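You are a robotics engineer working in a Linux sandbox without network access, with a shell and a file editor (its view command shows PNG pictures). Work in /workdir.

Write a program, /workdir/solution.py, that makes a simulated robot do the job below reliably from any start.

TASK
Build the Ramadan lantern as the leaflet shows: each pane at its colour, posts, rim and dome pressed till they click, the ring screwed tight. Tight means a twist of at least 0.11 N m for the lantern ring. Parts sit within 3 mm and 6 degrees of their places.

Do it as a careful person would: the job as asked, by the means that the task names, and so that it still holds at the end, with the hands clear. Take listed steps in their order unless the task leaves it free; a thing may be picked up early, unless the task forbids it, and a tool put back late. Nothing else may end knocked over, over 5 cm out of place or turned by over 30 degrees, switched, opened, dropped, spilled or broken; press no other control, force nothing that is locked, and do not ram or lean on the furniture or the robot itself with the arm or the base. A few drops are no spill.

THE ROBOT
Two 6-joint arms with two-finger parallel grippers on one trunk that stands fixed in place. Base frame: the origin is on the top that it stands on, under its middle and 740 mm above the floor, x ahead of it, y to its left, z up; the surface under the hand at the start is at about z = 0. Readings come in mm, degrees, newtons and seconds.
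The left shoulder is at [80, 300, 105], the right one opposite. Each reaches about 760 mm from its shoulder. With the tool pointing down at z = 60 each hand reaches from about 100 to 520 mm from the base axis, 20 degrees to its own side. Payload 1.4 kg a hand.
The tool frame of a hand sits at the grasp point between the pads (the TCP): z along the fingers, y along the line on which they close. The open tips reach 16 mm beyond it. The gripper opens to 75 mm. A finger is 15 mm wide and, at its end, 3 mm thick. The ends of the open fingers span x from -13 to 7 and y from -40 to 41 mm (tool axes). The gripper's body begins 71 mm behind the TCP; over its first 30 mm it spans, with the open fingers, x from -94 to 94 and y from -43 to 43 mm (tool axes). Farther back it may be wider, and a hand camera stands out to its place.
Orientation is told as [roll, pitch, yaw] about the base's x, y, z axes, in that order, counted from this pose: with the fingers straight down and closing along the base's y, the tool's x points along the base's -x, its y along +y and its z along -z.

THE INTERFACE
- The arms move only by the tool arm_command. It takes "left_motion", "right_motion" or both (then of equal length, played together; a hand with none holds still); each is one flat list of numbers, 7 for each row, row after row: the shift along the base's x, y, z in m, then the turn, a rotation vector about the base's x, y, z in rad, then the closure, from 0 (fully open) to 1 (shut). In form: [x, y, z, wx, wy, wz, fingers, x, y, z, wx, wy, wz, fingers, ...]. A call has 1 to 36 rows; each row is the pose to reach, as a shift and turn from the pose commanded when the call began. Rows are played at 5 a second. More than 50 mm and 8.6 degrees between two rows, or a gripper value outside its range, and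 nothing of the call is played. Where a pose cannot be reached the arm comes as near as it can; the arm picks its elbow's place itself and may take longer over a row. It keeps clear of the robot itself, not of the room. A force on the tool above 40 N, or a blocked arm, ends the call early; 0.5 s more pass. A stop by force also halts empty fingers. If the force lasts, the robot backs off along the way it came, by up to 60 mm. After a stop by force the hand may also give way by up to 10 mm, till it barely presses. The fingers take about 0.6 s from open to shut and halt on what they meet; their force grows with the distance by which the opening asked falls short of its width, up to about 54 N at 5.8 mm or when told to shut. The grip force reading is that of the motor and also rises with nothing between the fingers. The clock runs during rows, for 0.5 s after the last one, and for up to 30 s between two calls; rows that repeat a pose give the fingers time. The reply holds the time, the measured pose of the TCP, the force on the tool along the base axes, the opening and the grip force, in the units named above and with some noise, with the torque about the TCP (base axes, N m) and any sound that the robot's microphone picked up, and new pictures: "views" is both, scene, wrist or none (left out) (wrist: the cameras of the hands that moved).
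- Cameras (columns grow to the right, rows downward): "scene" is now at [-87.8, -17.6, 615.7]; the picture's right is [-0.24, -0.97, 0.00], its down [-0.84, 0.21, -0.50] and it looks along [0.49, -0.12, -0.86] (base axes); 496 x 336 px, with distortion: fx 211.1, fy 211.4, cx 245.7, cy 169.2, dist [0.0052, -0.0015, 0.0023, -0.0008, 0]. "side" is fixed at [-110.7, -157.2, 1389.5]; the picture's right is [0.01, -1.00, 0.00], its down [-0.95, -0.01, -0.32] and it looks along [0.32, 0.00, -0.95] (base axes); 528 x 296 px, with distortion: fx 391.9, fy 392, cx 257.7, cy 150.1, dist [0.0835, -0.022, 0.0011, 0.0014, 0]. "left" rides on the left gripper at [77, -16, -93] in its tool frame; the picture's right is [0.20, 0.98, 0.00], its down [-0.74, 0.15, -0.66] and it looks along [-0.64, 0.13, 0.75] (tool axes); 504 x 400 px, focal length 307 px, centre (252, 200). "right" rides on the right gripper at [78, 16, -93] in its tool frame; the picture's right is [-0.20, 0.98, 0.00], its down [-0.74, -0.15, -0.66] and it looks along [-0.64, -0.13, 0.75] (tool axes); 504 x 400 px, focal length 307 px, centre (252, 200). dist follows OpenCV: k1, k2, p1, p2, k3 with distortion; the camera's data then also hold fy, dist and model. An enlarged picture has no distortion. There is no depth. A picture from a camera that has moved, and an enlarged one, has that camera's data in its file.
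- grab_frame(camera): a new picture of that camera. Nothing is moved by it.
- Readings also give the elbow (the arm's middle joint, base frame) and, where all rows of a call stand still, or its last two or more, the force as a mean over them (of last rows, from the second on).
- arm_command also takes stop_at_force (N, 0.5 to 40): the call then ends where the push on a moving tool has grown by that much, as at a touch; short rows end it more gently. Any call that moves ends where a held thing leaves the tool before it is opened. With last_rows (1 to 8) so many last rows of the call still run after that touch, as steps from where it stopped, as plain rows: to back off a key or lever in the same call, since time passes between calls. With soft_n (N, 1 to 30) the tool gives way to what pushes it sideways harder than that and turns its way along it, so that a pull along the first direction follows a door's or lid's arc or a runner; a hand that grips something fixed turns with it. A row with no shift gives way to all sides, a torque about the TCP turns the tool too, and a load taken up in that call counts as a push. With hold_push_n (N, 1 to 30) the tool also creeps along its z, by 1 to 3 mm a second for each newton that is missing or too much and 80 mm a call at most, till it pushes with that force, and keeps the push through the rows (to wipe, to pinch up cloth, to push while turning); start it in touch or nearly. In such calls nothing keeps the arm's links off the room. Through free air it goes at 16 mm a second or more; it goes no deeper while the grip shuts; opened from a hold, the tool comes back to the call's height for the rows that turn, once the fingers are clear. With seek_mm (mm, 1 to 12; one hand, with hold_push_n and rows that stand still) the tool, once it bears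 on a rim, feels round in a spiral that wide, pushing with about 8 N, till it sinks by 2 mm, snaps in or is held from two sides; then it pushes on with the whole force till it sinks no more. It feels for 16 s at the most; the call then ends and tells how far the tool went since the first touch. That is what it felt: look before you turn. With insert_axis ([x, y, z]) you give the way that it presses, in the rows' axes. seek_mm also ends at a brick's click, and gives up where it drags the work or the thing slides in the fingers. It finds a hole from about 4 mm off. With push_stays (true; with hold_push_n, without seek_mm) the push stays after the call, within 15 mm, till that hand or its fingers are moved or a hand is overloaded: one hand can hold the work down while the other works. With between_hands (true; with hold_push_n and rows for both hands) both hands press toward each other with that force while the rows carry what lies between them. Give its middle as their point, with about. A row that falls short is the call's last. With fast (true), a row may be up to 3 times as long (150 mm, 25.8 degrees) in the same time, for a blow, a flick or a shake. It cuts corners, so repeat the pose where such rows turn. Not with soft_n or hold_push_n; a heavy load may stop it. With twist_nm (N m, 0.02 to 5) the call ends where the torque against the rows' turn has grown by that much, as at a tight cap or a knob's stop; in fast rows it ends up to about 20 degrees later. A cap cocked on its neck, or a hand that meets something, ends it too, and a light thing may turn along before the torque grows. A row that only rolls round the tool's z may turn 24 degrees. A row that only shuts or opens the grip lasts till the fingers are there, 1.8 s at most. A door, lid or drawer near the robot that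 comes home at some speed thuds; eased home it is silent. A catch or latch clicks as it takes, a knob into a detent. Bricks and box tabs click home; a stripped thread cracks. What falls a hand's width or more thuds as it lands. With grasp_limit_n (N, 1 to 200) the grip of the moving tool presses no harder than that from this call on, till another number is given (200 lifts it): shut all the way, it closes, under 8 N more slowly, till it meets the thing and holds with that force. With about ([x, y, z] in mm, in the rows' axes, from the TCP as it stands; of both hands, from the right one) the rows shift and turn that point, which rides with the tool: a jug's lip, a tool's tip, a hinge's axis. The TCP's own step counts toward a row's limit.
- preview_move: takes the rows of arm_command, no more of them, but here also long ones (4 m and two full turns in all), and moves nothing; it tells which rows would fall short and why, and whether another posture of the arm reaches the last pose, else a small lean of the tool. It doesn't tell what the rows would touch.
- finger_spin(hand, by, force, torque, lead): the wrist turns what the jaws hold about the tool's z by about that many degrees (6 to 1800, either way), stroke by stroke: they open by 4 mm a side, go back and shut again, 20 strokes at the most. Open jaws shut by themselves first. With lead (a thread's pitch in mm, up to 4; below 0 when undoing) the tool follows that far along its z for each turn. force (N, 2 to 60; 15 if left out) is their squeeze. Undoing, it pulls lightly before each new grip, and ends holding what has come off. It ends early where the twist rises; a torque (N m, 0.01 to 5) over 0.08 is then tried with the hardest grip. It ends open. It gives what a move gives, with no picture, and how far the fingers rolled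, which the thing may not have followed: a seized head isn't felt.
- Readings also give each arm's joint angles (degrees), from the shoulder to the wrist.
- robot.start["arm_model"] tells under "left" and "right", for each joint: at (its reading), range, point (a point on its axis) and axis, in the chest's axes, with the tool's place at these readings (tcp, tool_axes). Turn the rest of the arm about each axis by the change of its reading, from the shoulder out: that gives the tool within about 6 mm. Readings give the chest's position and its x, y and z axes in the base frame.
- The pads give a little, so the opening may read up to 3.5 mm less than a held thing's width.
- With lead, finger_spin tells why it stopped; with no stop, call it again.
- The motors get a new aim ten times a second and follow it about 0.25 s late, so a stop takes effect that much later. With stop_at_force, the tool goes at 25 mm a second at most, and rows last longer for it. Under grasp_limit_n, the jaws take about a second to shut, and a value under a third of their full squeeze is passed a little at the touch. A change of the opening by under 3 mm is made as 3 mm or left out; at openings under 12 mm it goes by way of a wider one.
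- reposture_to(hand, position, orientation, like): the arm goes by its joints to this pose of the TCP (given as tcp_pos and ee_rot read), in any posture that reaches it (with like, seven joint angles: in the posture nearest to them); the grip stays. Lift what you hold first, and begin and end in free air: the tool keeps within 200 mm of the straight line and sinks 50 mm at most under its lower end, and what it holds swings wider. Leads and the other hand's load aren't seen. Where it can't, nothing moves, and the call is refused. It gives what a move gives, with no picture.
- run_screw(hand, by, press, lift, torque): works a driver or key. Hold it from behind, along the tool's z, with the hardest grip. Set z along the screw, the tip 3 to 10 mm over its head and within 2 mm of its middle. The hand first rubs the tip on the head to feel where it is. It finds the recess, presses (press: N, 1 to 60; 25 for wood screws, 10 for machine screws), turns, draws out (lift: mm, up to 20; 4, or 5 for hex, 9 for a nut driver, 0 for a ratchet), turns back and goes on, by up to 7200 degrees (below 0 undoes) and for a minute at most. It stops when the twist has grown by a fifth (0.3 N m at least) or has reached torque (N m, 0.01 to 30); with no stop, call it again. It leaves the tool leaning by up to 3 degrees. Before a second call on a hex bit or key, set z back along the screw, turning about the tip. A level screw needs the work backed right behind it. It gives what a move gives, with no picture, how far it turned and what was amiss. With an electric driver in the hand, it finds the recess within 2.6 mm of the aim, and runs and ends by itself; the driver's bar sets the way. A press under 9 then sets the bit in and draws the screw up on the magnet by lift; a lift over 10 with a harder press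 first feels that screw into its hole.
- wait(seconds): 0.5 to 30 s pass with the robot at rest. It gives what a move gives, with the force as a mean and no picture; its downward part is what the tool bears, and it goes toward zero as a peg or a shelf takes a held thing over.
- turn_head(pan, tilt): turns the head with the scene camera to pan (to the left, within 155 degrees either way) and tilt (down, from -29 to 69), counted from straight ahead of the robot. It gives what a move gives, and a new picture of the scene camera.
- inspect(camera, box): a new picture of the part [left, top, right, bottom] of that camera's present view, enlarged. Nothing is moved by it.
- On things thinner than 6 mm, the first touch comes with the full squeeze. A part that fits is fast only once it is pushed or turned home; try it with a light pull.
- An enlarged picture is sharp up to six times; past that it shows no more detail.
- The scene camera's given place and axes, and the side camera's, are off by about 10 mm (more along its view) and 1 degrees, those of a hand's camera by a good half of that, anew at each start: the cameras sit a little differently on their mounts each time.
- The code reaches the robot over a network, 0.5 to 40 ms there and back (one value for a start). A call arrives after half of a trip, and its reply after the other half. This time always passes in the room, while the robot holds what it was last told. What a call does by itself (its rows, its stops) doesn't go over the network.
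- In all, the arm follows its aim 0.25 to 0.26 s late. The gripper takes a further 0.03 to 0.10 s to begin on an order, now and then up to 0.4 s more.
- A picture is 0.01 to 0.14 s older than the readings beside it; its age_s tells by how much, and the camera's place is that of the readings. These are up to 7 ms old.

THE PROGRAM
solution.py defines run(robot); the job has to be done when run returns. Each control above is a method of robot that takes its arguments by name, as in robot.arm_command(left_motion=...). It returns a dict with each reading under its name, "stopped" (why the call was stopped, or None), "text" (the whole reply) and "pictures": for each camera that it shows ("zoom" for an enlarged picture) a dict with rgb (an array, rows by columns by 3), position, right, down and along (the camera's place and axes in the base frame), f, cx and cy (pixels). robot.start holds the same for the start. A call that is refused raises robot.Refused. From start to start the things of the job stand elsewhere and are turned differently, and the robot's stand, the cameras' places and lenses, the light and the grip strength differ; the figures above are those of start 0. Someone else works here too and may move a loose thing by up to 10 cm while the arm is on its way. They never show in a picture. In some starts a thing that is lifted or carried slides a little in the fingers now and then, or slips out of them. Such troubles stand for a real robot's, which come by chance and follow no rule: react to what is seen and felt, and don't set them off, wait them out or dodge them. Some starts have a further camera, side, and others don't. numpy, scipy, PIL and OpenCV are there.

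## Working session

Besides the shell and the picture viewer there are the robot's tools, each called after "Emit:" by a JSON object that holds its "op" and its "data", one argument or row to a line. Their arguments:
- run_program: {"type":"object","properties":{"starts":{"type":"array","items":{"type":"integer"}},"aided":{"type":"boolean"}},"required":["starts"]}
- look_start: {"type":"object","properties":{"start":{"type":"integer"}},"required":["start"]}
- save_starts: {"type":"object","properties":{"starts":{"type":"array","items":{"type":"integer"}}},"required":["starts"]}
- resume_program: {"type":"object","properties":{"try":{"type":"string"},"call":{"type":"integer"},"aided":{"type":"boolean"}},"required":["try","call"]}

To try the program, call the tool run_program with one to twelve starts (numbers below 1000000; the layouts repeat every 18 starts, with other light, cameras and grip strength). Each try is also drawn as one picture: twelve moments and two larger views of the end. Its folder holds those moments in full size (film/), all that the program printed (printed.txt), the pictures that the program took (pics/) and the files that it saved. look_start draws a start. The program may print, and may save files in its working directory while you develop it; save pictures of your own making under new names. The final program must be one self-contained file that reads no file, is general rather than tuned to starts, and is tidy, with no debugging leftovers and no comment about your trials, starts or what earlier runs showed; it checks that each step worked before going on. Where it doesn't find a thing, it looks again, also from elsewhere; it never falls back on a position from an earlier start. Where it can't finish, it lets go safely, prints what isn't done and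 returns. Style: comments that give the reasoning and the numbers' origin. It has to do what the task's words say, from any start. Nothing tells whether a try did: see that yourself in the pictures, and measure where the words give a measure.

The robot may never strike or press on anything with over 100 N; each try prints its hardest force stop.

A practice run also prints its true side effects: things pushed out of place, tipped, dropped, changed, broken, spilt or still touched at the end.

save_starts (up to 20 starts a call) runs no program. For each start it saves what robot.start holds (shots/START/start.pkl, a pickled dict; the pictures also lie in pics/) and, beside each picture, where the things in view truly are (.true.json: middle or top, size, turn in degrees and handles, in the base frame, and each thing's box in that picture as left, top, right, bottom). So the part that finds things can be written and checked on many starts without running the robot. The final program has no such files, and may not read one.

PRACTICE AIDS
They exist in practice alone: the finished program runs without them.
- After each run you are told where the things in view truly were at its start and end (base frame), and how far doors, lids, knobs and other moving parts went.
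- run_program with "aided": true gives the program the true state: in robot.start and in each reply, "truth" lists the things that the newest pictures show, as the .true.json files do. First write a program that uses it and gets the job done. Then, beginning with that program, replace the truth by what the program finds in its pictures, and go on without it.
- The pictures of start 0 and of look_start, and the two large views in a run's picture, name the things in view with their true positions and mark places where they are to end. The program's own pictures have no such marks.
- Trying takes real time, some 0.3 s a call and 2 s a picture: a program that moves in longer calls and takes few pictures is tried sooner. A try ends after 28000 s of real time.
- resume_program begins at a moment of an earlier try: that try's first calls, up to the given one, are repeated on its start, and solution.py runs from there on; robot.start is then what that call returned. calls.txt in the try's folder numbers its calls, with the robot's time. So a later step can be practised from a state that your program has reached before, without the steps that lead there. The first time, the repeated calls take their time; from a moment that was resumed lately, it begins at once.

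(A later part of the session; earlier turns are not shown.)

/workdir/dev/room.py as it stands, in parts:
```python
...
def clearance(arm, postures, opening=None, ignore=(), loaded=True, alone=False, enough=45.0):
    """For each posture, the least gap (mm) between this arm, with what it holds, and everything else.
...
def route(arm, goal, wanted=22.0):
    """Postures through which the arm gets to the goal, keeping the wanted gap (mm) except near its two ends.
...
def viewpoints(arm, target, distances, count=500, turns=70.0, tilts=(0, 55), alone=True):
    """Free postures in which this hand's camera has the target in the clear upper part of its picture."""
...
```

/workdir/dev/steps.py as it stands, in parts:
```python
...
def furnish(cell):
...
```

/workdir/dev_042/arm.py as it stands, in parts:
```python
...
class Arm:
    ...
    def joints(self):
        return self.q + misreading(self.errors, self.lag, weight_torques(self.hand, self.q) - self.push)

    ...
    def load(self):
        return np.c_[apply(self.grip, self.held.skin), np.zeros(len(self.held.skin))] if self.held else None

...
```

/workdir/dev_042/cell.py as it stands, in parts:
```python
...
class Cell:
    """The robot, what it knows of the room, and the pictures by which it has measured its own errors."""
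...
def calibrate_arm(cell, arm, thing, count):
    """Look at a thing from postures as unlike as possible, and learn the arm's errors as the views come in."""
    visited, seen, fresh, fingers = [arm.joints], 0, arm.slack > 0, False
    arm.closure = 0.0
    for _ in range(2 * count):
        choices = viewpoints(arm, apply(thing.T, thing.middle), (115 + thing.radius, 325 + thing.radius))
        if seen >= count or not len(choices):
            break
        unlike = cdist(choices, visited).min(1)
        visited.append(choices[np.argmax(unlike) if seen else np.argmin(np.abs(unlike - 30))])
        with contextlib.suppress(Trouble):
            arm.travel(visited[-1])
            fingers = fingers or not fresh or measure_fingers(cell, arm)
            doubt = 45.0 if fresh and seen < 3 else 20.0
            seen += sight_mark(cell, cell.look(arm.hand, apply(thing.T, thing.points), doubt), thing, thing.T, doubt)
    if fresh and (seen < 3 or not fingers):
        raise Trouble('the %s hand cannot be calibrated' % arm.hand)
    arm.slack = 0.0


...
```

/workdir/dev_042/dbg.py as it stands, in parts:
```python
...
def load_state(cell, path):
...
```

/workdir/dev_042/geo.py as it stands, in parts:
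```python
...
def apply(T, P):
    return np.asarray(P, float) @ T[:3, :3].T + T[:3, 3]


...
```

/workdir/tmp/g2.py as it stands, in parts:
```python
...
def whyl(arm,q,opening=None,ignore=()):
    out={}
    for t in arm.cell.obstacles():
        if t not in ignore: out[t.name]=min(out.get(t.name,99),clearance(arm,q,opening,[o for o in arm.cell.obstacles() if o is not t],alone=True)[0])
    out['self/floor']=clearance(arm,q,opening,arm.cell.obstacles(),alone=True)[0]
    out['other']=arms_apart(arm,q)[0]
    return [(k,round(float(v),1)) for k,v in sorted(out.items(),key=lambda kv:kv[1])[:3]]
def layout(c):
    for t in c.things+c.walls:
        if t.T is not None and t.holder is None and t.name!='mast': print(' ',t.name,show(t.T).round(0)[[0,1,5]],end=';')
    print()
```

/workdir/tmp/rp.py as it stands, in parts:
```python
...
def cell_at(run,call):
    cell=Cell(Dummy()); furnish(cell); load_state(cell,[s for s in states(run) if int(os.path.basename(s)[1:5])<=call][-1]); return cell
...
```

```bash
cd /workdir && cat dev/room.py dev/find.py
```

```text
# ---------------------------------------------------------------- things, and keeping clear of them

class Trouble(Exception):
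    """A step has not worked."""


class Stopped(Trouble):
    """A move has ended early."""


class Thing:
    """Something in the room: its model, its pose T (None while unknown) and how unsure that is (mm)."""

    def __init__(self, name, model, T=None, slack=0.0, turns=1, rests=(np.eye(4),)):
        self.name, self.model, self.T, self.slack = name, model, T, slack
        self.alike = rz(np.arange(turns) * 360.0 / turns)       # the turns that leave its shape the same
        self.round = turns > 6
        self.home = self.anchor = None      # its pose before the robot moved it, and the last one that was sure
        self.clicked, self.maybe_upset, self.taken_from = False, False, (None, None)
        self.holder = self.seat = None      # the rack or the base that it stands in, and its pose there
        self.points = np.vstack([q.points for q in self.lumps])
        self.middle = (self.points.min(0) + self.points.max(0)) / 2
        self.rests = [self.resting(T) for T in rests]       # the ways that it lies on the table, the usual one first

    @property
    def lumps(self):
        return [q for q in self.model if q.normal is None]

    @property
    def radius(self):
        return np.linalg.norm(apply(self.rests[0], self.points)[:, :2], axis=1).max()

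    def is_over(self, holder, seat):
        return holder is not None and seat is not None and norm((self.T - holder.T @ seat)[:2, 3]) < 25

    def resting(self, T):
        """Turned as in T, with its middle over the origin and its lowest point on the table."""
        points = apply(pose(T), self.points)
        return pose(T, -np.r_[(points.min(0) + points.max(0))[:2] / 2, points[:, 2].min()])

    def skin(self):
        """Points about 8 mm apart on its edges, which stand for it while it is carried."""
        ends = np.vstack([q.points[ConvexHull(q.points).simplices[:, :2]] for q in self.lumps])
        s = np.linspace(0, 1, 15)[:, None, None]
        points = (s * ends[:, 0] + (1 - s) * ends[:, 1]).reshape(-1, 3)
        return points[np.unique(np.round(points / 8), axis=0, return_index=True)[1]]

    def narrow(self, gaps, centres, radii):
        """Lower the gaps of these balls (centres 3 x n) where this thing is nearer than all before it."""
        local = self.T[:3, :3].T @ (centres - self.T[:3, 3:])
        near = np.flatnonzero(box_gap(local, self.points) - radii - self.slack < gaps)
        if len(near):
            local = local[:, near]
            gaps[near] = np.minimum(gaps[near], np.min([q.gap(local) for q in self.lumps], 0) - radii[near] - self.slack)


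def table_gaps(cell, spots, ignore=(), enough=110.0):
    """How far each of these spots of the table is from the nearest thing."""
    gaps = np.full(len(spots), enough)
    for thing in cell.obstacles():
        if thing not in ignore:
            thing.narrow(gaps, (spots + 4 * Z).T, np.zeros(len(spots)))
    return gaps


def arms_apart(arm, postures, enough=60.0, parked=False):
    """For each posture, the least gap (mm) to the other arm, as that stands or once it is parked.

    The robot itself keeps its arms up to 25 mm farther apart than these balls would, but lets the fingers meet."""
    centres, radii = arm_balls(arm.hand, postures, arm.width, arm.load())
    gaps = np.full(centres.shape[:2], enough)
    radii = np.broadcast_to(radii * 1.15 + arm.slack + (25 if arm.other.station is PARKED else np.clip(2 * radii, 6, 25)), gaps.shape)
    others, sizes = arm.other.balls(arm.other.station if parked else arm.other.joints)
    cloud = np.r_[others - sizes[:, None], others + sizes[:, None]]
    near = box_gap(centres.reshape(-1, 3).T, cloud).reshape(gaps.shape) - radii < enough
    if near.any():
        gaps[near] = np.minimum((cdist(others, centres[near]) - sizes[:, None]).min(0) - radii[near], enough)
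    return gaps.min(1)


def clearance(arm, postures, opening=None, ignore=(), loaded=True, alone=False, enough=45.0):
    """For each posture, the least gap (mm) between this arm, with what it holds, and everything else.

    alone means that the other arm will have been parked by then."""
    centres, radii = arm_balls(arm.hand, postures, arm.width if opening is None else opening, arm.load() if loaded else None)
    count, hand = len(centres), slice(ARM_BALLS, None)
    gaps = np.full(centres.shape[:2], enough)
    # The robot itself refuses poses in which the hand folds too near its own shoulder. It lets the camera come nearer.
    keep_off = radii[hand] + np.r_[-12, np.full(len(radii) - ARM_BALLS - 1, 15)]
    for k in range(TRUNK_BALLS):
        apart = np.sqrt(np.sum((centres[:, hand] - centres[:, k, None]) ** 2, 2))
        gaps[:, hand] = np.minimum(gaps[:, hand], apart - keep_off - radii[k])
    radii = radii * 1.15 + arm.slack        # the bigger a piece of the arm, the less exactly it is known
    radii[:ELBOW_BALLS] -= 0.7 * arm.slack      # but the errors of the joints add up only toward the hand
    radii[:len(LINK_BALLS[0])] = -1e3       # the shoulder stays where it is in any case
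    # Where the thing to be taken is seen below the table, the arm's heights are off by that much.
    floor = min([arm.cell.floor] + [apply(t.T, t.points)[:, 2].min() for t in ignore if t.T is not None and t is not arm.held])
    gaps[:, hand] = np.minimum(gaps[:, hand], centres[:, hand, 2] - radii[hand] - floor)
    gaps, centres, radii = gaps.ravel(), centres.reshape(-1, 3).T.copy(), np.tile(radii, count)
    for thing in arm.cell.obstacles():
        if thing not in ignore:
            thing.narrow(gaps, centres, radii)
    return np.minimum(gaps.reshape(count, -1).min(1), arms_apart(arm, postures, enough, alone))


def stride(hand, postures):
    """Length of each step along these postures: that of the TCP, or of a point 300 mm from the turning axis."""
    T = fk(hand, postures)
    cos = (np.einsum('nij,nij->n', T[1:, :3, :3], T[:-1, :3, :3]) - 1) / 2
    return np.maximum(np.linalg.norm(np.diff(T[:, :3, 3], axis=0), axis=1), 300 * np.arccos(np.clip(cos, -1, 1)))


def leg(hand, a, b, step):
    """Postures from a to b, about step mm apart, and how far along each lies."""
    length = stride(hand, np.linspace(a, b, 7)).sum()
    n = int(length / step) + 2
    return np.linspace(a, b, n), np.linspace(0, length, n)


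def route(arm, goal, wanted=22.0):
    """Postures through which the arm gets to the goal, keeping the wanted gap (mm) except near its two ends.

    If the straight way in joint angles is blocked, the shortest way over a cloud of free postures is taken."""
    ends, scale = np.array([arm.joints, goal]), np.array([3, 3, 3, 2, 2, 1])
    room = np.minimum(clearance(arm, ends), wanted) - 1.5

    def blocked(a, b):
        postures, _ = leg(arm.hand, a, b, 10.0)
        away = np.abs(postures[:, None] - ends).max(2)
        return postures[clearance(arm, postures) <= np.minimum((room + 1.2 * away).min(1), wanted)]

    if not len(blocked(*ends)):
        return ends
    chance = np.random.default_rng(0)
    for count in (100, 400):
        near = fk(arm.hand, ends[np.arange(count) % 2])
        near[:, :3, 3] += chance.normal((-15, 0, 60), (35, 35, 45), (count, 3)) * chance.uniform(0.3, 1.5, (count, 1))
        between = ends[0] + chance.uniform(0, 1, (count, 1)) * (ends[1] - ends[0]) \
            + chance.normal((0, -12, -5, -8, 0, 0), (15, 15, 15, 20, 12, 15), (count, 6))
        nodes = np.vstack([ik(arm.hand, near), between])
        nodes = nodes[arm.margin(nodes) > 3]
        nodes = np.vstack([ends, nodes[clearance(arm, nodes) > wanted + 3]])
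        squares, known = cdist(nodes * scale, nodes * scale, 'sqeuclidean') + 1e-6, set()
        length = np.sqrt(squares) + 25
        for _ in range(count // 2):
            total, before = dijkstra(length, indices=0, return_predecessors=True)
            if np.isinf(total[1]):
                break
            way = [1]
            while way[0]:
                way.insert(0, before[way[0]])
            for i, j in zip(way, way[1:]):
                hits = [] if (i, j) in known else blocked(nodes[i], nodes[j])
                if len(hits):
                    # Other legs that pass close to the same posture are likely to be blocked too, so they count longer.
                    away = np.sum(((nodes - hits[len(hits) // 2]) * scale) ** 2, 1)
                    along = away[:, None] - away + squares
                    share = np.clip(along / (2 * squares), 0, 1)
                    length += 25 * np.exp((share * along - share ** 2 * squares - away[:, None]) / min(0.4 * away.min() + 1, 500))
                    length[i, j] = length[j, i] = np.inf
                    break
                known.add((i, j))
            else:
                note('route', wanted, count, _, len(way))
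                return nodes[way]
    if wanted > 8:
        return route(arm, goal, wanted / 2)
    raise Trouble('the %s arm finds no free way' % arm.hand)


def viewpoints(arm, target, distances, count=500, turns=70.0, tilts=(0, 55), alone=True):
    """Free postures in which this hand's camera has the target in the clear upper part of its picture."""
    chance = np.random.default_rng(1)
    toward = heading(target - arm.shoulder)
    T = rz(toward + chance.uniform(-turns, turns, count)) @ ry(-chance.uniform(*tilts, count)) \
        @ rx(chance.uniform(-0.3, 0.3, count) * turns) @ DOWN
    ahead = apply(arm.mount, chance.uniform(*distances, (count, 1)) * unit((0, -0.3, 1)))
    T[:, :3, 3] = target - np.einsum('nij,nj->ni', T[:, :3, :3], ahead)
    postures = ik(arm.hand, T)
    postures = postures[arm.margin(postures) > 5]
    room = clearance(arm, postures, alone=alone) if len(postures) else np.zeros(0)
    return postures[room > np.clip(0.6 * room.max(initial=0), 2, 12)]


# ---------------------------------------------------------------- finding things on the table

TABLE = block(np.arange(44, 560, 4), np.arange(-780, 720, 4), (0,))     # all that either arm can reach


class Pattern:
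    """A thing in one of the ways that it rests on the table, for a search over all places and turns."""

    def __init__(self, model, rest, period):
        self.model = [Piece(q.colour, q.points, q.normal) for q in model if q.colour in MATERIALS.keys() - {'gap', 'bore'}]
        points = apply(rest, np.vstack([q.points for q in model]))
        self.rest, self.height, self.radius = rest, points[:, 2].max(), np.linalg.norm(points[:, :2], axis=1).max()
        self.blur = np.clip(self.radius / 24, 2.0, 10.0)
        self.yaws = np.linspace(0, period, math.ceil(np.radians(period) * self.radius / (2.5 * self.blur)), endpoint=False)

    @functools.lru_cache(2000)
    def probes(self, slope, yaw):
        """Points just inside and outside its outline, and their colours, for an eye that looks along x and so far down."""
        eye = shifted(z=self.height / 2) @ ry(90 + slope) @ rz(-90) @ shifted(z=-600)
        scale = min(1.5, 140 / math.hypot(self.radius, self.height / 2))
        view = View({'rgb': np.zeros((8, 8, 3)), 'f': 600 * scale, 'cx': 160, 'cy': 160}, eye)
        view.h = view.w = 320
        T = rz(yaw) @ self.rest
        spots, n, colours = outline(view, self.model, T)
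        some = np.linspace(0, len(spots) - 1, min(len(spots), 60)).astype(int)
        spots, out = apply(T, spots[some]), self.blur * n[some] @ view.R[:, :2].T
        return np.stack([spots - out, spots + 1.4 * out]), colours[some]

    def search(self, view, spots, blockers):
        """The best score (0 to 1) at each of these spots of the table, and the yaw that gives it."""
        scores, yaws = np.zeros((2, len(spots)))
        middle = spots + Z * self.height / 2
        shown = np.flatnonzero(view.inside(view.project(middle)) & (view.depth(middle) > 80))
        if not len(shown):
            return scores, yaws
        k = view.f / np.median(view.depth(middle[shown]))
        free = 1 - view.mask([apply(T, q.points) for model, T in view.blockers + blockers for q in model], k).astype(np.float32)
        free[[0, -1]] = free[:, [0, -1]] = 0
        around = cv2.blur(view.map(self.model[0].colour) * free, (int(1.5 * min(self.radius, 60) * k) + 1,) * 2)
        shown = shown[sample(around, view.project(middle[shown])) > 0.1]
        ray = middle[shown] - view.o
        bearing = np.degrees(np.arctan2(ray[:, 1], ray[:, 0]))
        slopes = 12 * np.round(np.degrees(np.arctan2(-ray[:, 2], np.hypot(*ray.T[:2]))) / 12)
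        maps = {c: np.dstack([cv2.GaussianBlur(view.map(c), (0, 0), 0.6 * self.blur * k), free])
                for c in {q.colour for q in self.model}}
        for slope in np.unique(slopes):
            group, bearings = shown[slopes == slope], bearing[slopes == slope]
            frames = (inv(view.T) @ shifted(*spots[group].T) @ rz(bearings))[:, :3].astype(np.float32)
            for yaw in self.yaws:
                points, colours = self.probes(slope, yaw)
                total, seen = 0, np.full(len(group), 0.25 * len(colours) + 1)      # so a mostly hidden thing scores low
                for c in set(colours):
                    d = frames[:, :, :3] @ points[:, colours == c].reshape(-1, 3).T.astype(np.float32) + frames[:, :, 3:]
                    uv = np.stack([view.c[i] + view.f * d[:, i] / np.maximum(d[:, 2], 1) for i in (0, 1)], -1)
                    inner, outer = np.split(sample(maps[c], uv), 2, axis=1)
                    weight = inner[..., 1] * outer[..., 1]
                    total = total + np.sum(weight * np.clip(inner[..., 0] - outer[..., 0], -0.3, 1), 1)
                    seen = seen + weight.sum(1)
                better = total / seen > scores[group]
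                scores[group[better]], yaws[group[better]] = (total / seen)[better], (bearings + yaw)[better]
        return scores, yaws


def candidates(cell, thing, views, rests, count=3):
    """The poses on the table at which the thing matches these views best, with their scores, best first."""
    found, own = [], [thing] + cell.parts_in(thing)
    for rest in rests:
        symmetric = thing in cell.parts and abs(rest[2, 2]) > 0.99
        pattern = Pattern(cell.whole(thing), rest, 360 / len(thing.alike) if symmetric else 360)
        spots = TABLE[np.all(TABLE[:, :2] % (4 if pattern.blur < 4 else 8) < 4, 1)]
        spots = spots[table_gaps(cell, spots, own, 1.0) > -4]
        scores, yaws = np.array([pattern.search(view, spots, others(cell, *own)) for view in views]).transpose(1, 0, 2)
        yaws, scores = yaws[scores.argmax(0), np.arange(len(spots))], scores.max(0)
        for _ in range(count):
            k = np.argmax(scores)
            found.append((scores[k], shifted(*spots[k]) @ rz(yaws[k]) @ rest))
            scores[np.linalg.norm(spots - spots[k], axis=1) < max(25, 0.6 * pattern.radius)] = 0
    return [(score, T) for score, T in sorted(found, key=lambda f: -f[0])[:count] if score > 0.12]


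def others(cell, *things):
    """What may stand in the way of a look at these things."""
    return [(t.model, t.T) for t in cell.things if t.T is not None and t not in things and t.lumps[0].colour]


def glance(cell, camera, thing, guess=None, search=12.0, shift=(10, 10, 2), tilt=(0.7, 0.7, 10), reaches=(3,)):
    """Fit a thing, with all that stands in it, to a new picture enlarged to where it is thought to be."""
    guess = thing.T if guess is None else guess
    model, blockers = cell.whole(thing), others(cell, thing, *cell.parts_in(thing))
    view = cell.look(camera, apply(guess, np.vstack([q.points for q in model])), search + 6)
    tilt = tilt * np.array([1, 1, 0.01 if thing.round and abs(guess[2, 2]) > 0.9 else 1])
    found = max((fit([view], model, guess, shift, tilt, search, pose(p=guess[:3, 3]), blockers, reach) for reach in reaches),
                key=lambda body: body.count)
    found.view = view
    note('see', camera, thing.name, found.T, sixes(inv(guess) @ found.T), found.share, found.count, view=view, items=[(model, found.T)], blockers=blockers)
    return found


def see(arm, thing, **doubt):
    """Look at a thing with this hand's camera and, if it is about where it was, put its pose right."""
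    found = glance(arm.cell, arm.hand, thing, **doubt)
    if found.good(0.45):
        arm.cell.put(thing, found.T)
        thing.slack = 0.0
    return found.good(0.45)


def turn_to(arm, target, distances, ignore=()):
    """Go to the nearest posture that gives this hand's camera a clear look at the target, from above and aslant."""
    choices = viewpoints(arm, target, distances, turns=45, tilts=(0, 35))
    if len(choices):
        choices = choices[np.argsort(np.linalg.norm(choices - arm.joints, axis=1))[:25]]
        blockers = others(arm.cell, *ignore)
        covered = [hidden(eye, target + circle(12, 0, 6), blockers).sum() for eye in arm.camera(choices)[:, :3, 3]]
        arm.travel(choices[np.argmin(covered)])
    return len(choices) > 0


def look_over(arm, thing):
    """Go and see a thing as a whole before the hand comes near it."""
    near, own = 170 + thing.radius, [thing] + arm.cell.parts_in(thing)
    return not turn_to(arm, apply(thing.T, thing.middle), (near, near + 90), own) or see(arm, thing, search=20)


def head_views(cell):
    """The whole table in eight enlarged pictures."""
    cell.park()
    return [cell.look('scene', block(x, (y - 200, y + 200), (0, 100)), 0)
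            for x in ((70, 330), (300, 560)) for y in (-510, -170, 170, 510)]


def hand_views(cell, near):
    """Pictures from the hands of what lies behind things for the head, beginning near this point."""
    for spot in sorted(block((190, 430), (-520, -290, -60, 170, 380), (20,)), key=lambda p: norm(p - near)):
        for arm in sorted(cell.arms.values(), key=lambda arm: abs(norm(spot - arm.shoulder) - 330)):
            if not arm.held and turn_to(arm, spot, (260, 380)):
                yield [cell.look(arm.hand)]
                break


def pick_out(cell, thing, views, rests, share=0.5):
    """Check the likeliest places in a closer picture each, and note the thing at the one that fits best."""
    best = (0, None)
    for score, guess in candidates(cell, thing, views, rests):
        if score < best[0]:
            break
        found = glance(cell, views[0].name, thing, guess, 8, 12, (1.5, 1.5, 10), np.arange(4, 5 + thing.radius / 25, 4))
        note('candidate', thing.name, score, found.share, found.count)
        if found.good(share, 20) and score * found.share ** 2 > best[0]:
            # The fit was free to leave the table, since the camera's place is unsure; the line of sight leads back to it.
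            eye, seen, meant = found.view.o, apply(found.T, thing.middle), apply(guess, thing.middle)
            spot = eye + (seen - eye) * (meant - eye)[2] / (seen - eye)[2]
            if table_gaps(cell, spot[None] * (1, 1, 0), [thing] + cell.parts_in(thing))[0] > -4:      # else it is a wall's foot
                best = (score * found.share ** 2, shifted(*spot) @ rz(np.degrees(found.x[5])) @ shifted(*-meant) @ guess)
    if best[1] is not None:
        cell.put(thing, best[1])
        thing.slack = 3.0
    return best[1] is not None


def locate(cell, thing, views=None):
    """Search the table for a thing: with the head, and then with the hands' cameras.

    Meanwhile the hands keep clear of where it stood, since it may only be hidden."""
    before, last = thing.T, TABLE.mean(0) if thing.T is None else thing.T[:3, 3]
    if last[2] > 15 and not thing.is_over(cell.base, thing.seat):       # it has fallen from there
        thing.T = None
    thing.holder, rests = None, thing.rests if thing.maybe_upset else thing.rests[:1]
    floor, cell.floor = cell.floor, 100.0       # it may stand anywhere, so the hands keep above it
    try:
        if not pick_out(cell, thing, views or head_views(cell), rests) \
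                and not any(pick_out(cell, thing, views, rests) for views in hand_views(cell, last)):
            thing.maybe_upset = True
            raise Trouble('the %s is nowhere to be seen' % thing.name)
    finally:
        cell.floor = floor
    if before is not None and thing not in cell.parts and thing.T[:2, 0] @ before[:2, 0] < 0:
        cell.put(thing, thing.T @ rz(180))      # the base and the racks look much the same after half a turn


def find_wall(views, facing_yaw, offsets):
    """The wall that lies in about this direction: it is where the table's grey meets the walls' colour."""
    yaws = facing_yaw + np.arange(-5, 5.1, 1.0)     # the robot does not stand quite square to the table
    scores = np.zeros((len(yaws), len(offsets)))
    for (k, yaw), view in itertools.product(enumerate(yaws), views):
        line = apply(rz(yaw), block(offsets, (0,), (0,))[:, None] + np.arange(-800, 800, 12)[:, None] * Y)
        table, wall, beyond = (sample(view.map(colour), view.project(line + apply(rz(yaw), d * X)))
                               for colour, d in (('table', -4), ('wall', 4), ('wall', 16)))
        scores[k] += np.sum(table * np.minimum(wall, beyond) * view.inside(view.project(line)) * (line[..., 0] > 0), 1)
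    k, j = np.unravel_index(np.argmax(scores), scores.shape)
    note('wall', yaws[k], offsets[j], scores.max())
    # The shade at the wall's foot makes it seem about 4 mm farther off than it is.
    return Thing('wall', [Piece(None, block((0, 400), (-1000, 1000), (0, 900)))], rz(yaws[k]) @ shifted(offsets[j] - 4))


def find_room(cell, views, leaflet, slack):
    """Note the three walls and the leaflet's stand, which is taken to be solid behind the sheet."""
    cell.walls = []
    if not pick_out(cell, leaflet, [cell.look('scene')], leaflet.rests, 0.3):       # in warm light it is as pale as the wall
        raise Trouble('the leaflet is not seen')
    sheet = leaflet.points
    cell.walls = [Thing('stand', [Piece(None, np.vstack([sheet, sheet + 150 * X]))], leaflet.T)] \
        + [find_wall(views, way, np.arange(near, 850, 2.0)) for way, near in ((0, 400), (90, 330), (-90, 330))]
    for wall in cell.walls:
        wall.slack = slack


def colour_scores(view, points, blockers=()):
    """How well those of the points that are in sight match each of the panes' colours."""
    points = points[~hidden(view.o, points, view.blockers + list(blockers))]
    return [sample(view.map(colour), view.project(points)).sum() / (len(points) + 1) for colour in COLOURS]


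def read_marks(cell):
    """The colour of the mark at each of the base's six slots."""
    base, mark = glance(cell, 'scene', cell.base), block((55.5, 57, 58.5), np.arange(-12, 13, 4), (BASE_TOP,))
    scores = np.array([colour_scores(base.view, apply(base.T @ rz(60 * k + 30), mark)) for k in range(6)])
    note('marks', scores.max(1), scores.argmax(1), np.sort(scores, 1)[:, 1])
    if scores.max(1).min() < 0.3:
        raise Trouble("the base's colour marks cannot be read")
    return [COLOURS[k] for k in scores.argmax(1)]


def match_panes(cell, rack, marks):
    """For each pane in the rack, the slot whose mark it matches; done for all together, so that each slot gets one."""
    panes = cell.parts_in(rack)
    view = cell.look('scene', apply(rack.T, np.vstack([q.points for q in cell.whole(rack)])))
    face = block(np.arange(-17, 18, 4), (0,), np.arange(30, 99, 4))
    scores = np.array([colour_scores(view, apply(pane.T, face), others(cell, pane)) for pane in panes])
    _, slots = linear_sum_assignment(-scores[:, [COLOURS.index(colour) for colour in marks]])
    note('panes', scores.max(1), scores.argmax(1), np.sort(scores, 1)[:, 1], slots)
    if any(COLOURS[k] != marks[slot] for k, slot in zip(scores.argmax(1), slots)):
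        raise Trouble("the panes' colours do not match the base's marks")
    return slots
```

```bash
cd /workdir && head -40 simruns/4_8/log.txt | cut -c1-220; echo; head -24 simruns/17_8/log.txt | cut -c1-220; for d in runs/042_*; do echo $d $(grep -c "cannot be calibrated" $d/log.txt); done
```

```text
c2 ===== survey_room base 0 3.80 
c15 see scene leaflet [429.6 -436.6 -5.9 -0.8 -0.2 -0.8] [5.9 -2.9 -5.9 -0.8 -0.1 -3.7] 0.95 193 
c15 candidate leaflet 0.58 0.95 193 
c15 wall 0.00 542.00 45.75 
c15 wall 89.00 400.00 86.93 
c15 wall -92.00 706.00 38.98 
c16 see scene base [315 -146.6 -9.9 0.8 0.2 174.2] [-7.2 1.9 -9.9 0.8 0.2 -0.2] 0.99 278 
c16 candidate base 0.62 0.99 278 
c17 calib scene base [315.1 -146.6 -10 0.8 0.2 174.2] 0.99 272 [307.3 -137.1 174.2] 
c17 TROUBLE base the left hand cannot be calibrated calibrate_arm:1219 < calibrate:1230 < survey_room:2444 < guarded:2590 
c17 ===== survey_room base 1 11.00 
c19 see right base [315.3 -113.5 5.1 -0.8 0.5 173.1] [-5.6 -24.3 5.1 -0.8 0.5 -1.1] 0.23 87 
c29 see scene base [307.3 -137.2 -0.1 0 -0 -125.8] [1.35 0.1 -0.06 0.03 -0.02 -0.54] 0.99 279 
c29 candidate base 0.65 0.99 279 
c40 see scene leaflet [421.9 -427.2 -0.6 -0 -0 -0.8] [-1.8 2.7 -0.6 -0 -0 1.9] 0.96 187 
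c40 candidate leaflet 0.55 0.96 187 
c40 wall -1.00 544.00 48.12 
c40 wall 89.00 418.00 88.31 
c40 wall -90.00 714.00 37.95 
c41 see scene base [307.3 -137.2 -0 0 -0 -125.8] [1.35 0.1 -0.05 0.03 -0.01 -0.54] 0.99 279 
c41 candidate base 0.65 0.99 279 
c42 calib scene base [307.3 -137.2 -0 0 -0 -125.8] 0.99 272 [307.3 -137.1 -125.8] 
c45 calib left base [335.5 -140.3 23.4 3.4 -2.3 -123.2] 0.99 298 [311.4 -126.6 -125.2] 
c45 route 22.00 100 1 3 
c47 calib left base [308.6 -126.7 -1.3 -0.3 -0.3 -125.1] 0.94 315 [311 -123.9 -125.1] 
c47 route 22.00 100 9 3 
c49 calib left base [310.9 -124.1 0.4 0.1 -0.1 -125.1] 0.99 306 [311.3 -123.6 -125.1] 
c51 calib left base [311.3 -123.5 -0.1 -0.1 0 -125.1] 0.93 376 [311.5 -123.7 -125.1] 
c51 route 22.00 100 2 3 
c55 calib right base [324.4 -101.3 -2.8 -2.1 1.2 -126.6] 0.99 310 [315.5 -121.2 -124.6] 
c55 route 22.00 100 1 3 
c57 calib right base [312.4 -117.9 1.9 0 0.2 -124.6] 0.97 311 [312.8 -122.9 -125.] 
c57 route 22.00 100 2 3 
c59 calib right base [312.9 -123.4 -0.1 0 -0 -125.] 0.91 289 [312.7 -123 -125.] 
c61 calib right base [312.5 -123.3 -0.4 -0 -0.1 -125.] 0.99 412 [312.7 -123 -125.] 
c61 calibrated [0.24 1.21 0.4 0.34 0.4 0.37 0.65 0.37 0.31 0.2 0.2] [-8.1 -5.7 -12 -0.1 -1.2 -0.1] [-0.9 0.8 0.9 2.5 1.4 -0.2] [-0.7 -2.1 0 2.6 -0.9 2.7] 
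c72 see scene leaflet [431.5 -411.4 -0.7 0 -0 -0.] [0.1 -4.4 -0.7 0 -0 1.4] 1.00 200 
c72 candidate leaflet 0.58 1.00 200 
c72 wall 0.00 548.00 43.64 
c72 wall 90.00 430.00 83.82 

c2 ===== survey_room base 0 3.80 
c15 see scene leaflet [428.3 -457.1 -5.6 -0.8 -0.2 -0.8] [4.8 -0.3 -5.6 -0.8 -0.1 -2.2] 0.95 186 
c15 candidate leaflet 0.60 0.95 186 
c15 wall 0.00 540.00 48.06 
c15 wall 89.00 400.00 98.00 
c15 wall -92.00 708.00 36.90 
c16 see scene base [317 -148.6 -9.9 0.5 0.6 139.2] [-4.1 -2.9 -9.9 0.5 0.6 0.6] 0.96 269 
c16 candidate base 0.59 0.96 269 
c17 calib scene base [317 -148.6 -10 0.6 0.6 139.2] 0.96 267 [309.7 -139.4 139.2] 
c17 TROUBLE base the left hand cannot be calibrated calibrate_arm:1219 < calibrate:1230 < survey_room:2444 < guarded:2590 
c17 ===== survey_room base 1 10.80 
c19 see right base [315.1 -112.2 5.5 -1 0.1 137.5] [13.7 -24.1 5.5 -1 0.1 -1.7] 0.20 73 
c29 see scene base [309.7 -139.5 -0.1 0 -0 -100.8] [-0.1 -2.3 -0.1 0 -0 1.2] 0.96 266 
c29 candidate base 0.63 0.96 266 
c40 see scene leaflet [421.2 -448.2 -0.5 -0 -0 -0.8] [-2.3 1.4 -0.5 -0 -0 -3.] 0.96 191 
c40 candidate leaflet 0.58 0.96 191 
c40 wall -1.00 544.00 46.95 
c40 wall 89.00 418.00 98.54 
c40 wall -92.00 700.00 35.78 
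c41 see scene base [309.7 -139.5 -0.1 0 -0 -100.8] [-0.1 -2.3 -0.1 0 -0 1.2] 0.96 266 
c41 candidate base 0.63 0.96 266 
c42 calib scene base [309.7 -139.5 -0.1 -0 0 79.2] 0.96 267 [309.7 -139.4 79.2] 
c45 calib left base [337.6 -142.1 23.4 -2.1 3.5 81.8] 0.99 309 [313.7 -128.8 79.9] 
c45 route 22.00 100 1 3 
runs/042_start73 0
runs/042_start76 1
runs/042_start77 0
runs/042_start79 0
runs/042_start80 0
runs/042_start82 0
runs/042_start83 0
runs/042_start85 0
runs/042_start86 1
runs/042_start87 0
runs/042_start88 0
runs/042_start89 1
```

```bash
cd /workdir && cat tmp/g2.py && sed -n 1,70p dev/body.py && grep -n "def __main__\|__name__" -A25 dev/sim.py | tail -32
```

```text
import sys; sys.argv=sys.argv[:1]
exec(open('/workdir/tmp/g1.py').read().split("if __name__")[0])
def states(run): return sorted(glob.glob(f'/workdir/{run}/s0*.pkl')+glob.glob(f'/workdir/{run}/s1*.pkl')) or sorted(glob.glob(f'/workdir/runs/{run}/s[01]*.pkl'))
def whyl(arm,q,opening=None,ignore=()):
    out={}
    for t in arm.cell.obstacles():
        if t not in ignore: out[t.name]=min(out.get(t.name,99),clearance(arm,q,opening,[o for o in arm.cell.obstacles() if o is not t],alone=True)[0])
    out['self/floor']=clearance(arm,q,opening,arm.cell.obstacles(),alone=True)[0]
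    out['other']=arms_apart(arm,q)[0]
    return [(k,round(float(v),1)) for k,v in sorted(out.items(),key=lambda kv:kv[1])[:3]]
def layout(c):
    for t in c.things+c.walls:
        if t.T is not None and t.holder is None and t.name!='mast': print(' ',t.name,show(t.T).round(0)[[0,1,5]],end=';')
    print()
# ---------------------------------------------------------------- the robot's own shape
# Measured in its pictures, in tool axes. A finger is a right-angled plate: its straight edge faces the
# camera at x = 7, its end is 12 mm wide at z = 16, and its far edge slopes away at about 45 degrees.

TIP = 16.0
FULL_OPENING = 75.0
PARKED = np.array([0, -22, 62, 80, 0, 0.0])     # the hand high up, out of the other's way and of the head's sight of the table
CAMERA = {'left': np.array([77.0, -16.0, -93.0]), 'right': np.array([78.0, 16.0, -93.0])}


@functools.lru_cache(200)
def hand_model(opening):
    end = [(7, 0, TIP), (7, 2.8, TIP), (-4.6, 0, TIP), (-4.6, 2, TIP)]
    pad = [(7, 0, -7.7), (7, 6.85, -7.7), (-20.6, 0, -3), (-20.6, 2, -3)]
    neck = [(7, 2.4, -30), (7, 14, -30), (-46, 2.4, -30), (-46, 3, -30)]
    root = [(7, 3, -52), (7, 34, -52), (-92, 3, -42), (-92, 20, -52)]
    model = [Piece('dark', [(x, side * (y + opening / 2 + 0.1), z) for x, y, z in points], rough=rough)
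             for side in (1, -1) for points, rough in ((end + pad, False), (pad + neck, False), (neck + root, True))]
    return model + [Piece('dark', block((-95, 12), (-43, 43), (-85, -48)), rough=True)]


# The rest of the arm as boxes for the pictures, and as balls (x, y, z, radius) for keeping clear.
LINK_BOXES = [[Piece(None, block(*size), rough=True) for size in sizes] for sizes in (
    [((-40, 42), (-46, 46), (-105, 28))],
    [((-30, 30), (-42, 42), (-20, UPPER + 40))],
    [((-105, 40), (-58, 58), (-45, 90)), ((-100, -20), (-42, 42), (0, FORE + 40))],
    [((-82, 35), (-38, 38), (-30, 112))],
    [],
    [((-76, -12), (-32, 32), (-190, -85))])]
LINK_BALLS = [np.array(balls, float) for balls in (
    [(0, 0, -60, 58), (10, 0, 0, 60)],
    [(0, 0, z, 42) for z in (55, 110, 165, 215)],
    [(0, 0, 0, 58), (-55, 0, 35, 56)] + [(-60, 0, z, 42) for z in (95, 145, 195, 245)],
    [(-54, 0, 30, 37), (-58, 0, 76, 39), (-10, 0, 50, 38)])]
TRUNK_BALLS, ARM_BALLS = sum(map(len, LINK_BALLS[:2])), sum(map(len, LINK_BALLS))
ELBOW_BALLS = TRUNK_BALLS + 3


@functools.lru_cache(200)
def hand_balls(hand, opening):
    """The hand as balls, the camera first."""
    balls = []
    for z, thick, far in ((14.5, 3, -6), (10, 3.8, -10), (4.5, 4.8, -15), (-2, 6, -21), (-10, 8, -28),
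                          (-20, 11, -37), (-31, 15, -52), (-44, 24, -92)):
        r = thick / 2
        balls += [(x, side * (opening / 2 + r), z, r) for x in np.linspace(7 - r, far + r, 5) for side in (1, -1)]
    balls += [(x, y, -68, 17) for x in (-78, -54, -30, -5) for y in (-26, 0, 26)]
    balls += [(x, y, -55, 5) for x in (-90, -66, -42, -18, 7) for y in (-38, 38)]
    balls += [(x, y, -55, 5) for x in (-90, 7) for y in (-19, 0, 19)]
    balls += [(x, side * (opening / 2 + 16), -62, 12) for x in (-80, -42, -5) for side in (1, -1)]
    balls += [(-44, 0, z, 32) for z in (-105, -135, -165)]
    y = CAMERA[hand][1]
    return np.array([(85, y, -102, 24), (55, y, -107, 13), (30, y / 2, -110, 13), (5, y / 4, -112, 13)] + balls)


def arm_blockers(hand, q, opening):
    frames = links(hand, q)
    return list(zip(LINK_BOXES, frames)) + [(hand_model(round(opening)), frames[5])]


def arm_balls(hand, q, opening, load=None):
    """Centres (postures x balls x 3) and radii of the arm, the hand and, last, what it holds."""
    frames = links(hand, np.atleast_2d(q))
    tool = hand_balls(hand, round(opening))
    sets = LINK_BALLS + [tool if load is None else np.vstack([tool, load])]
    centres = [b[:, :3] @ np.swapaxes(T[:, :3, :3], 1, 2) + T[:, None, :3, 3]
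               for b, T in zip(sets, frames[:4] + frames[5:])]
    return np.concatenate(centres, 1), np.concatenate([b[:, 3] for b in sets])


219:if __name__ == '__main__':
220-    layout, seed = int(sys.argv[1]), int(sys.argv[2]); opt = {}
221-    for a in sys.argv[3:]:
222-        k, v = a.split('='); opt[k] = float(v) if v.replace('.', '').isdigit() else v
223-    d = '/workdir/simruns/%d_%d' % (layout, seed); os.system('rm -rf %s; mkdir -p %s' % (d, d)); os.chdir(d); cv2.setNumThreads(1)
224-    robot = Robot(layout, seed, opt)
225-    if 'DBG' in globals(): DBG['draw'] = bool(opt.get('draw')); DBG['stop'] = opt.get('stop')
226-    if 'skip' in opt:       # begin with the first so many parts already built in
227-        _order = in_order
228-        def in_order(cell):
229-            parts = _order(cell); w = robot.w
230-            for p in parts[:int(opt['skip'])]:
231-                twin = w.things[cell.things.index(p)]; cell.set_in(p, cell.base, p.place); p.clicked = True
232-                seat = inv(w.base.T) @ p.T; seat = min(robot.seats(twin)[0], key=lambda S: norm((S - seat)[:3, 3])); w.set_in(twin, w.base, seat)
233-            return parts[int(opt['skip']):]
234-    run(robot)
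235-    w = robot.w; print('RESULT', layout, seed, 'in base:', len(w.parts_in(w.base)), 'snapped', len(robot.snapped), 'twist', robot.screw and round(-robot.screw[0] * 360 * 0.016, 2))
```

```bash
cd /workdir && sed -i 's/^    visited, seen, fresh, fingers = \[arm.joints\], 0, arm.slack > 0, False$/&\n    save_state(cell, "calib_" + arm.hand, "k")  # DBG/' dev/cell.py && ./b.sh && cp solution.py tmp/s1.py && (SOL=/workdir/tmp/s1.py timeout 100 python3 dev/sim.py 17 8 >/dev/null 2>&1; ls simruns/17_8/) && cat tmp/g1.py | head -30
```

```text
joints.txt
k0017_calib_left.pkl
k0042_calib_left.pkl
k0051_calib_right.pkl
k0074_calib_left.pkl
k0078_calib_right.pkl
k0086_calib_left.pkl
k0090_calib_right.pkl
k0098_calib_left.pkl
k0102_calib_right.pkl
k0168_calib_left.pkl
log.txt
s0002_base.pkl
s0029_base.pkl
s0107_base.pkl
s0127_base.pkl
s0133_rim.pkl
exec(open('/workdir/tmp/rp.py').read())
def why(arm,q,opening,ignore):
    out={}
    for t in arm.cell.obstacles():
        if t not in ignore:
            out[t.name]=min(out.get(t.name,99),clearance(arm,q,opening,[o for o in arm.cell.obstacles() if o is not t],loaded=False,alone=True)[0])
    out['self/floor']=clearance(arm,q,opening,arm.cell.obstacles(),loaded=False,alone=True)[0]
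    return [(k,round(v,1)) for k,v in sorted(out.items(),key=lambda kv:kv[1])[:3]]
def report(run,call,name):
    cell=cell_at(run,call); part=[p for p in in_order(cell) if name in p.name and p.holder is not cell.base][0]
    print('==',run,part.name,show(part.T),'base',show(cell.base.T),'place',apply(cell.base.T,part.place[:3,3]),[ (w.name,w.T[:2,3].round()) for w in cell.walls])
    for arm in cell.arms.values():
      for hold in [part.hold]+part.spare:
        P=((part.T@part.alike)[:,None]@hold.poses)
        take=ease_at(arm,P,hold.opening,[part]); g=ease_at(arm,(cell.base.T@part.place@part.alike)[:,None]@hold.poses,hold.opening,[part],15)
        print(arm.hand,'take',take.max(0).round(0),'goal',g.max(0).round(0))
        q=ik(arm.hand,P.reshape(-1,4,4)); m=arm.margin(q)
        if (m>2).any():
            c=clearance(arm,q[m>2],hold.opening,[part],loaded=False,alone=True); k=np.argmax(c); print('    best room',c[k].round(1),q[m>2][k].round(),why(arm,q[m>2][k],hold.opening,[part]))
        else: print('    margin',m.max())
if __name__=='__main__':
    report('039_start43',580,'post'); report('039_start49',690,'post'); report('039_start36',580,'red pane'); report('039_start43',860,'ring')
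```

```bash
cd /workdir && cat tmp/rp.py | head -30; cat > tmp/k1.py <<'E'
exec(open('/workdir/tmp/g2.py').read())
c=cell_at('042_start76',2) if 0 else None
import pickle
class R: 
    start=pickle.load(open(sorted(glob.glob('/workdir/shots/*/start.pkl'))[0],'rb'))
    class Refused(Exception): pass
c=Cell(R); furnish(c); load_state(c,'/workdir/simruns/17_8/k0017_calib_left.pkl'); layout(c)
a=c.left; t=c.base
print(a.joints.round(), a.width, clearance(a,a.joints), whyl(a,a.joints))
ch=viewpoints(a,apply(t.T,t.middle),(115+t.radius,325+t.radius)); print(len(ch))
print(ch.round()[:8]); print(clearance(a,ch)[:8] if len(ch) else None)
for q in ch[:5]:
    print(whyl(a,q))
    try: print(len(route(a,q)))
    except Trouble as e: print(e)
E
python3 tmp/k1.py 2>&1 | tail -30
```

```text
# offline replay of old runs' pictures
exec(open('/workdir/dev/dv.py').read())
import re
def states(run): return sorted(glob.glob(f'/workdir/runs/{run}/s0*.pkl')+glob.glob(f'/workdir/runs/{run}/s1*.pkl'))
def state_before(run,call): return pickle.load(open([s for s in states(run) if int(os.path.basename(s)[1:5])<=call][-1],'rb'))
@functools.lru_cache(None)
def picmap(run):
    calls=[int(l.split()[0]) for l in open(f'/workdir/runs/{run}/calls.txt') if l.split()[3:4]==['inspect']]
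    fs=sorted(glob.glob(f'/workdir/runs/{run}/pics/*_zoom.png'),key=lambda f:int(os.path.basename(f).split('_')[0]))
    return dict(zip(calls,fs))
def view_at(run,call,name):
    p=loadpic(picmap(run)[call]); st=state_before(run,call)
    if name=='scene': T=camT(p)@small(st['cell']['head_error']); bl=[]
    else:
        a=st['arms'][name]; q=ik(name,camT(p)@inv(a['mount'])); j=q+misreading(a['errors'],0,weight_torques(name,q))
        T=fk(name,j)@a['mount']@small(a['errors'][18:]); bl=arm_blockers(name,j,33)[-1:]
    v=View(p,T,bl); v.raw=p['rgb']; v.name=name; return v
def P6(s):
    x=np.array(s.split(),float); return pose(Rot.from_euler('xyz',x[3:],degrees=True).as_matrix(),x[:3])
def sees(run,what):
    for l in open(f'/workdir/runs/{run}/log.txt'):
        m=re.match(r'c(\d+) see (\w+) '+what+r' \[(.*?)\] \[.*?\] ([\d.]+) (\d+) #(\d+)@(\d+)',l)
        if m: yield int(m[7]),m[2],P6(m[3]),float(m[4]),int(m[5])
RUNS=[os.path.basename(r) for r in sorted(glob.glob('/workdir/runs/'+os.environ.get('R','041')+'_start*'))]
_d=open('/workdir/dev/dbg.py').read(); DBG={}
exec(_d[_d.index('def load_state'):_d.index('class Enough')])
def note(*a,**k): pass
class Dummy:
    start=pickle.load(open('/workdir/shots/0/start.pkl','rb')); Refused=KeyError
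def cell_at(run,call):
  base [ 310. -139.  139.];  leaflet [ 422. -450.   -1.];  stand [ 422. -450.   -1.];  wall [536.   0.   0.];  wall [  7. 396.  89.];  wall [ -25. -704.  -92.];
[ -0. -22.  62.  80.   0.   0.] 75.0 [-15.94] [('wall', -15.9), ('mast', 45.0), ('base', 45.0)]
44
[[-64.  13.  78.  65.   4.   5.]
 [-67.  34.  51.  80.  10.  45.]
 [-45.   5.  82.  72. -17. -44.]
 [-62.   7.  89.  56.   1.  30.]
 [-60.  -0. 100.  49.  -1. -28.]
 [-71.   1.  99.  50.  13.  10.]
 [-60.  37.  47.  81.   1.  51.]
 [-64.  36.  49.  81.   6.  66.]]
[37.88 13.48 30.82 22.97 14.31 15.67 13.87 17.67]
[('mast', 45.0), ('base', 45.0), ('leaflet', 45.0)]
the left arm finds no free way
[('mast', 13.5), ('base', 13.5), ('leaflet', 13.5)]
the left arm finds no free way
[('wall', 30.8), ('mast', 45.0), ('base', 45.0)]
the left arm finds no free way
[('wall', 44.2), ('mast', 45.0), ('base', 45.0)]
the left arm finds no free way
[('wall', 18.4), ('mast', 45.0), ('base', 45.0)]
the left arm finds no free way
```

```bash
cd /workdir && for d in runs/04[012]_start*; do echo -n "$(basename $d): "; grep -E "^c[0-9]+ wall (8|9)[0-9]" $d/log.txt | awk '{printf "%d ", $4}'; echo -n "| "; done; echo
```

```text
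040_start12: | 041_start55: 412 412 412 412 412 | 041_start56: 442 424 430 | 041_start58: 412 412 412 412 412 | 041_start59: 412 412 412 412 412 | 041_start61: 406 400 400 400 400 | 041_start62: 486 482 | 041_start64: 458 478 478 | 041_start65: 426 420 | 041_start66: 450 480 | 041_start67: 488 478 | 041_start68: 426 428 | 041_start70: 414 414 414 414 414 | 042_start73: 416 426 428 | 042_start76: 408 420 430 430 430 | 042_start77: 432 420 426 | 042_start79: 420 426 430 422 | 042_start80: 490 474 480 | 042_start82: 464 478 482 | 042_start83: 442 418 422 | 042_start85: 470 472 478 480 | 042_start86: 412 420 426 424 | 042_start87: 466 470 468 | 042_start88: 440 426 422 | 042_start89: 412 428 426 426 | 
```

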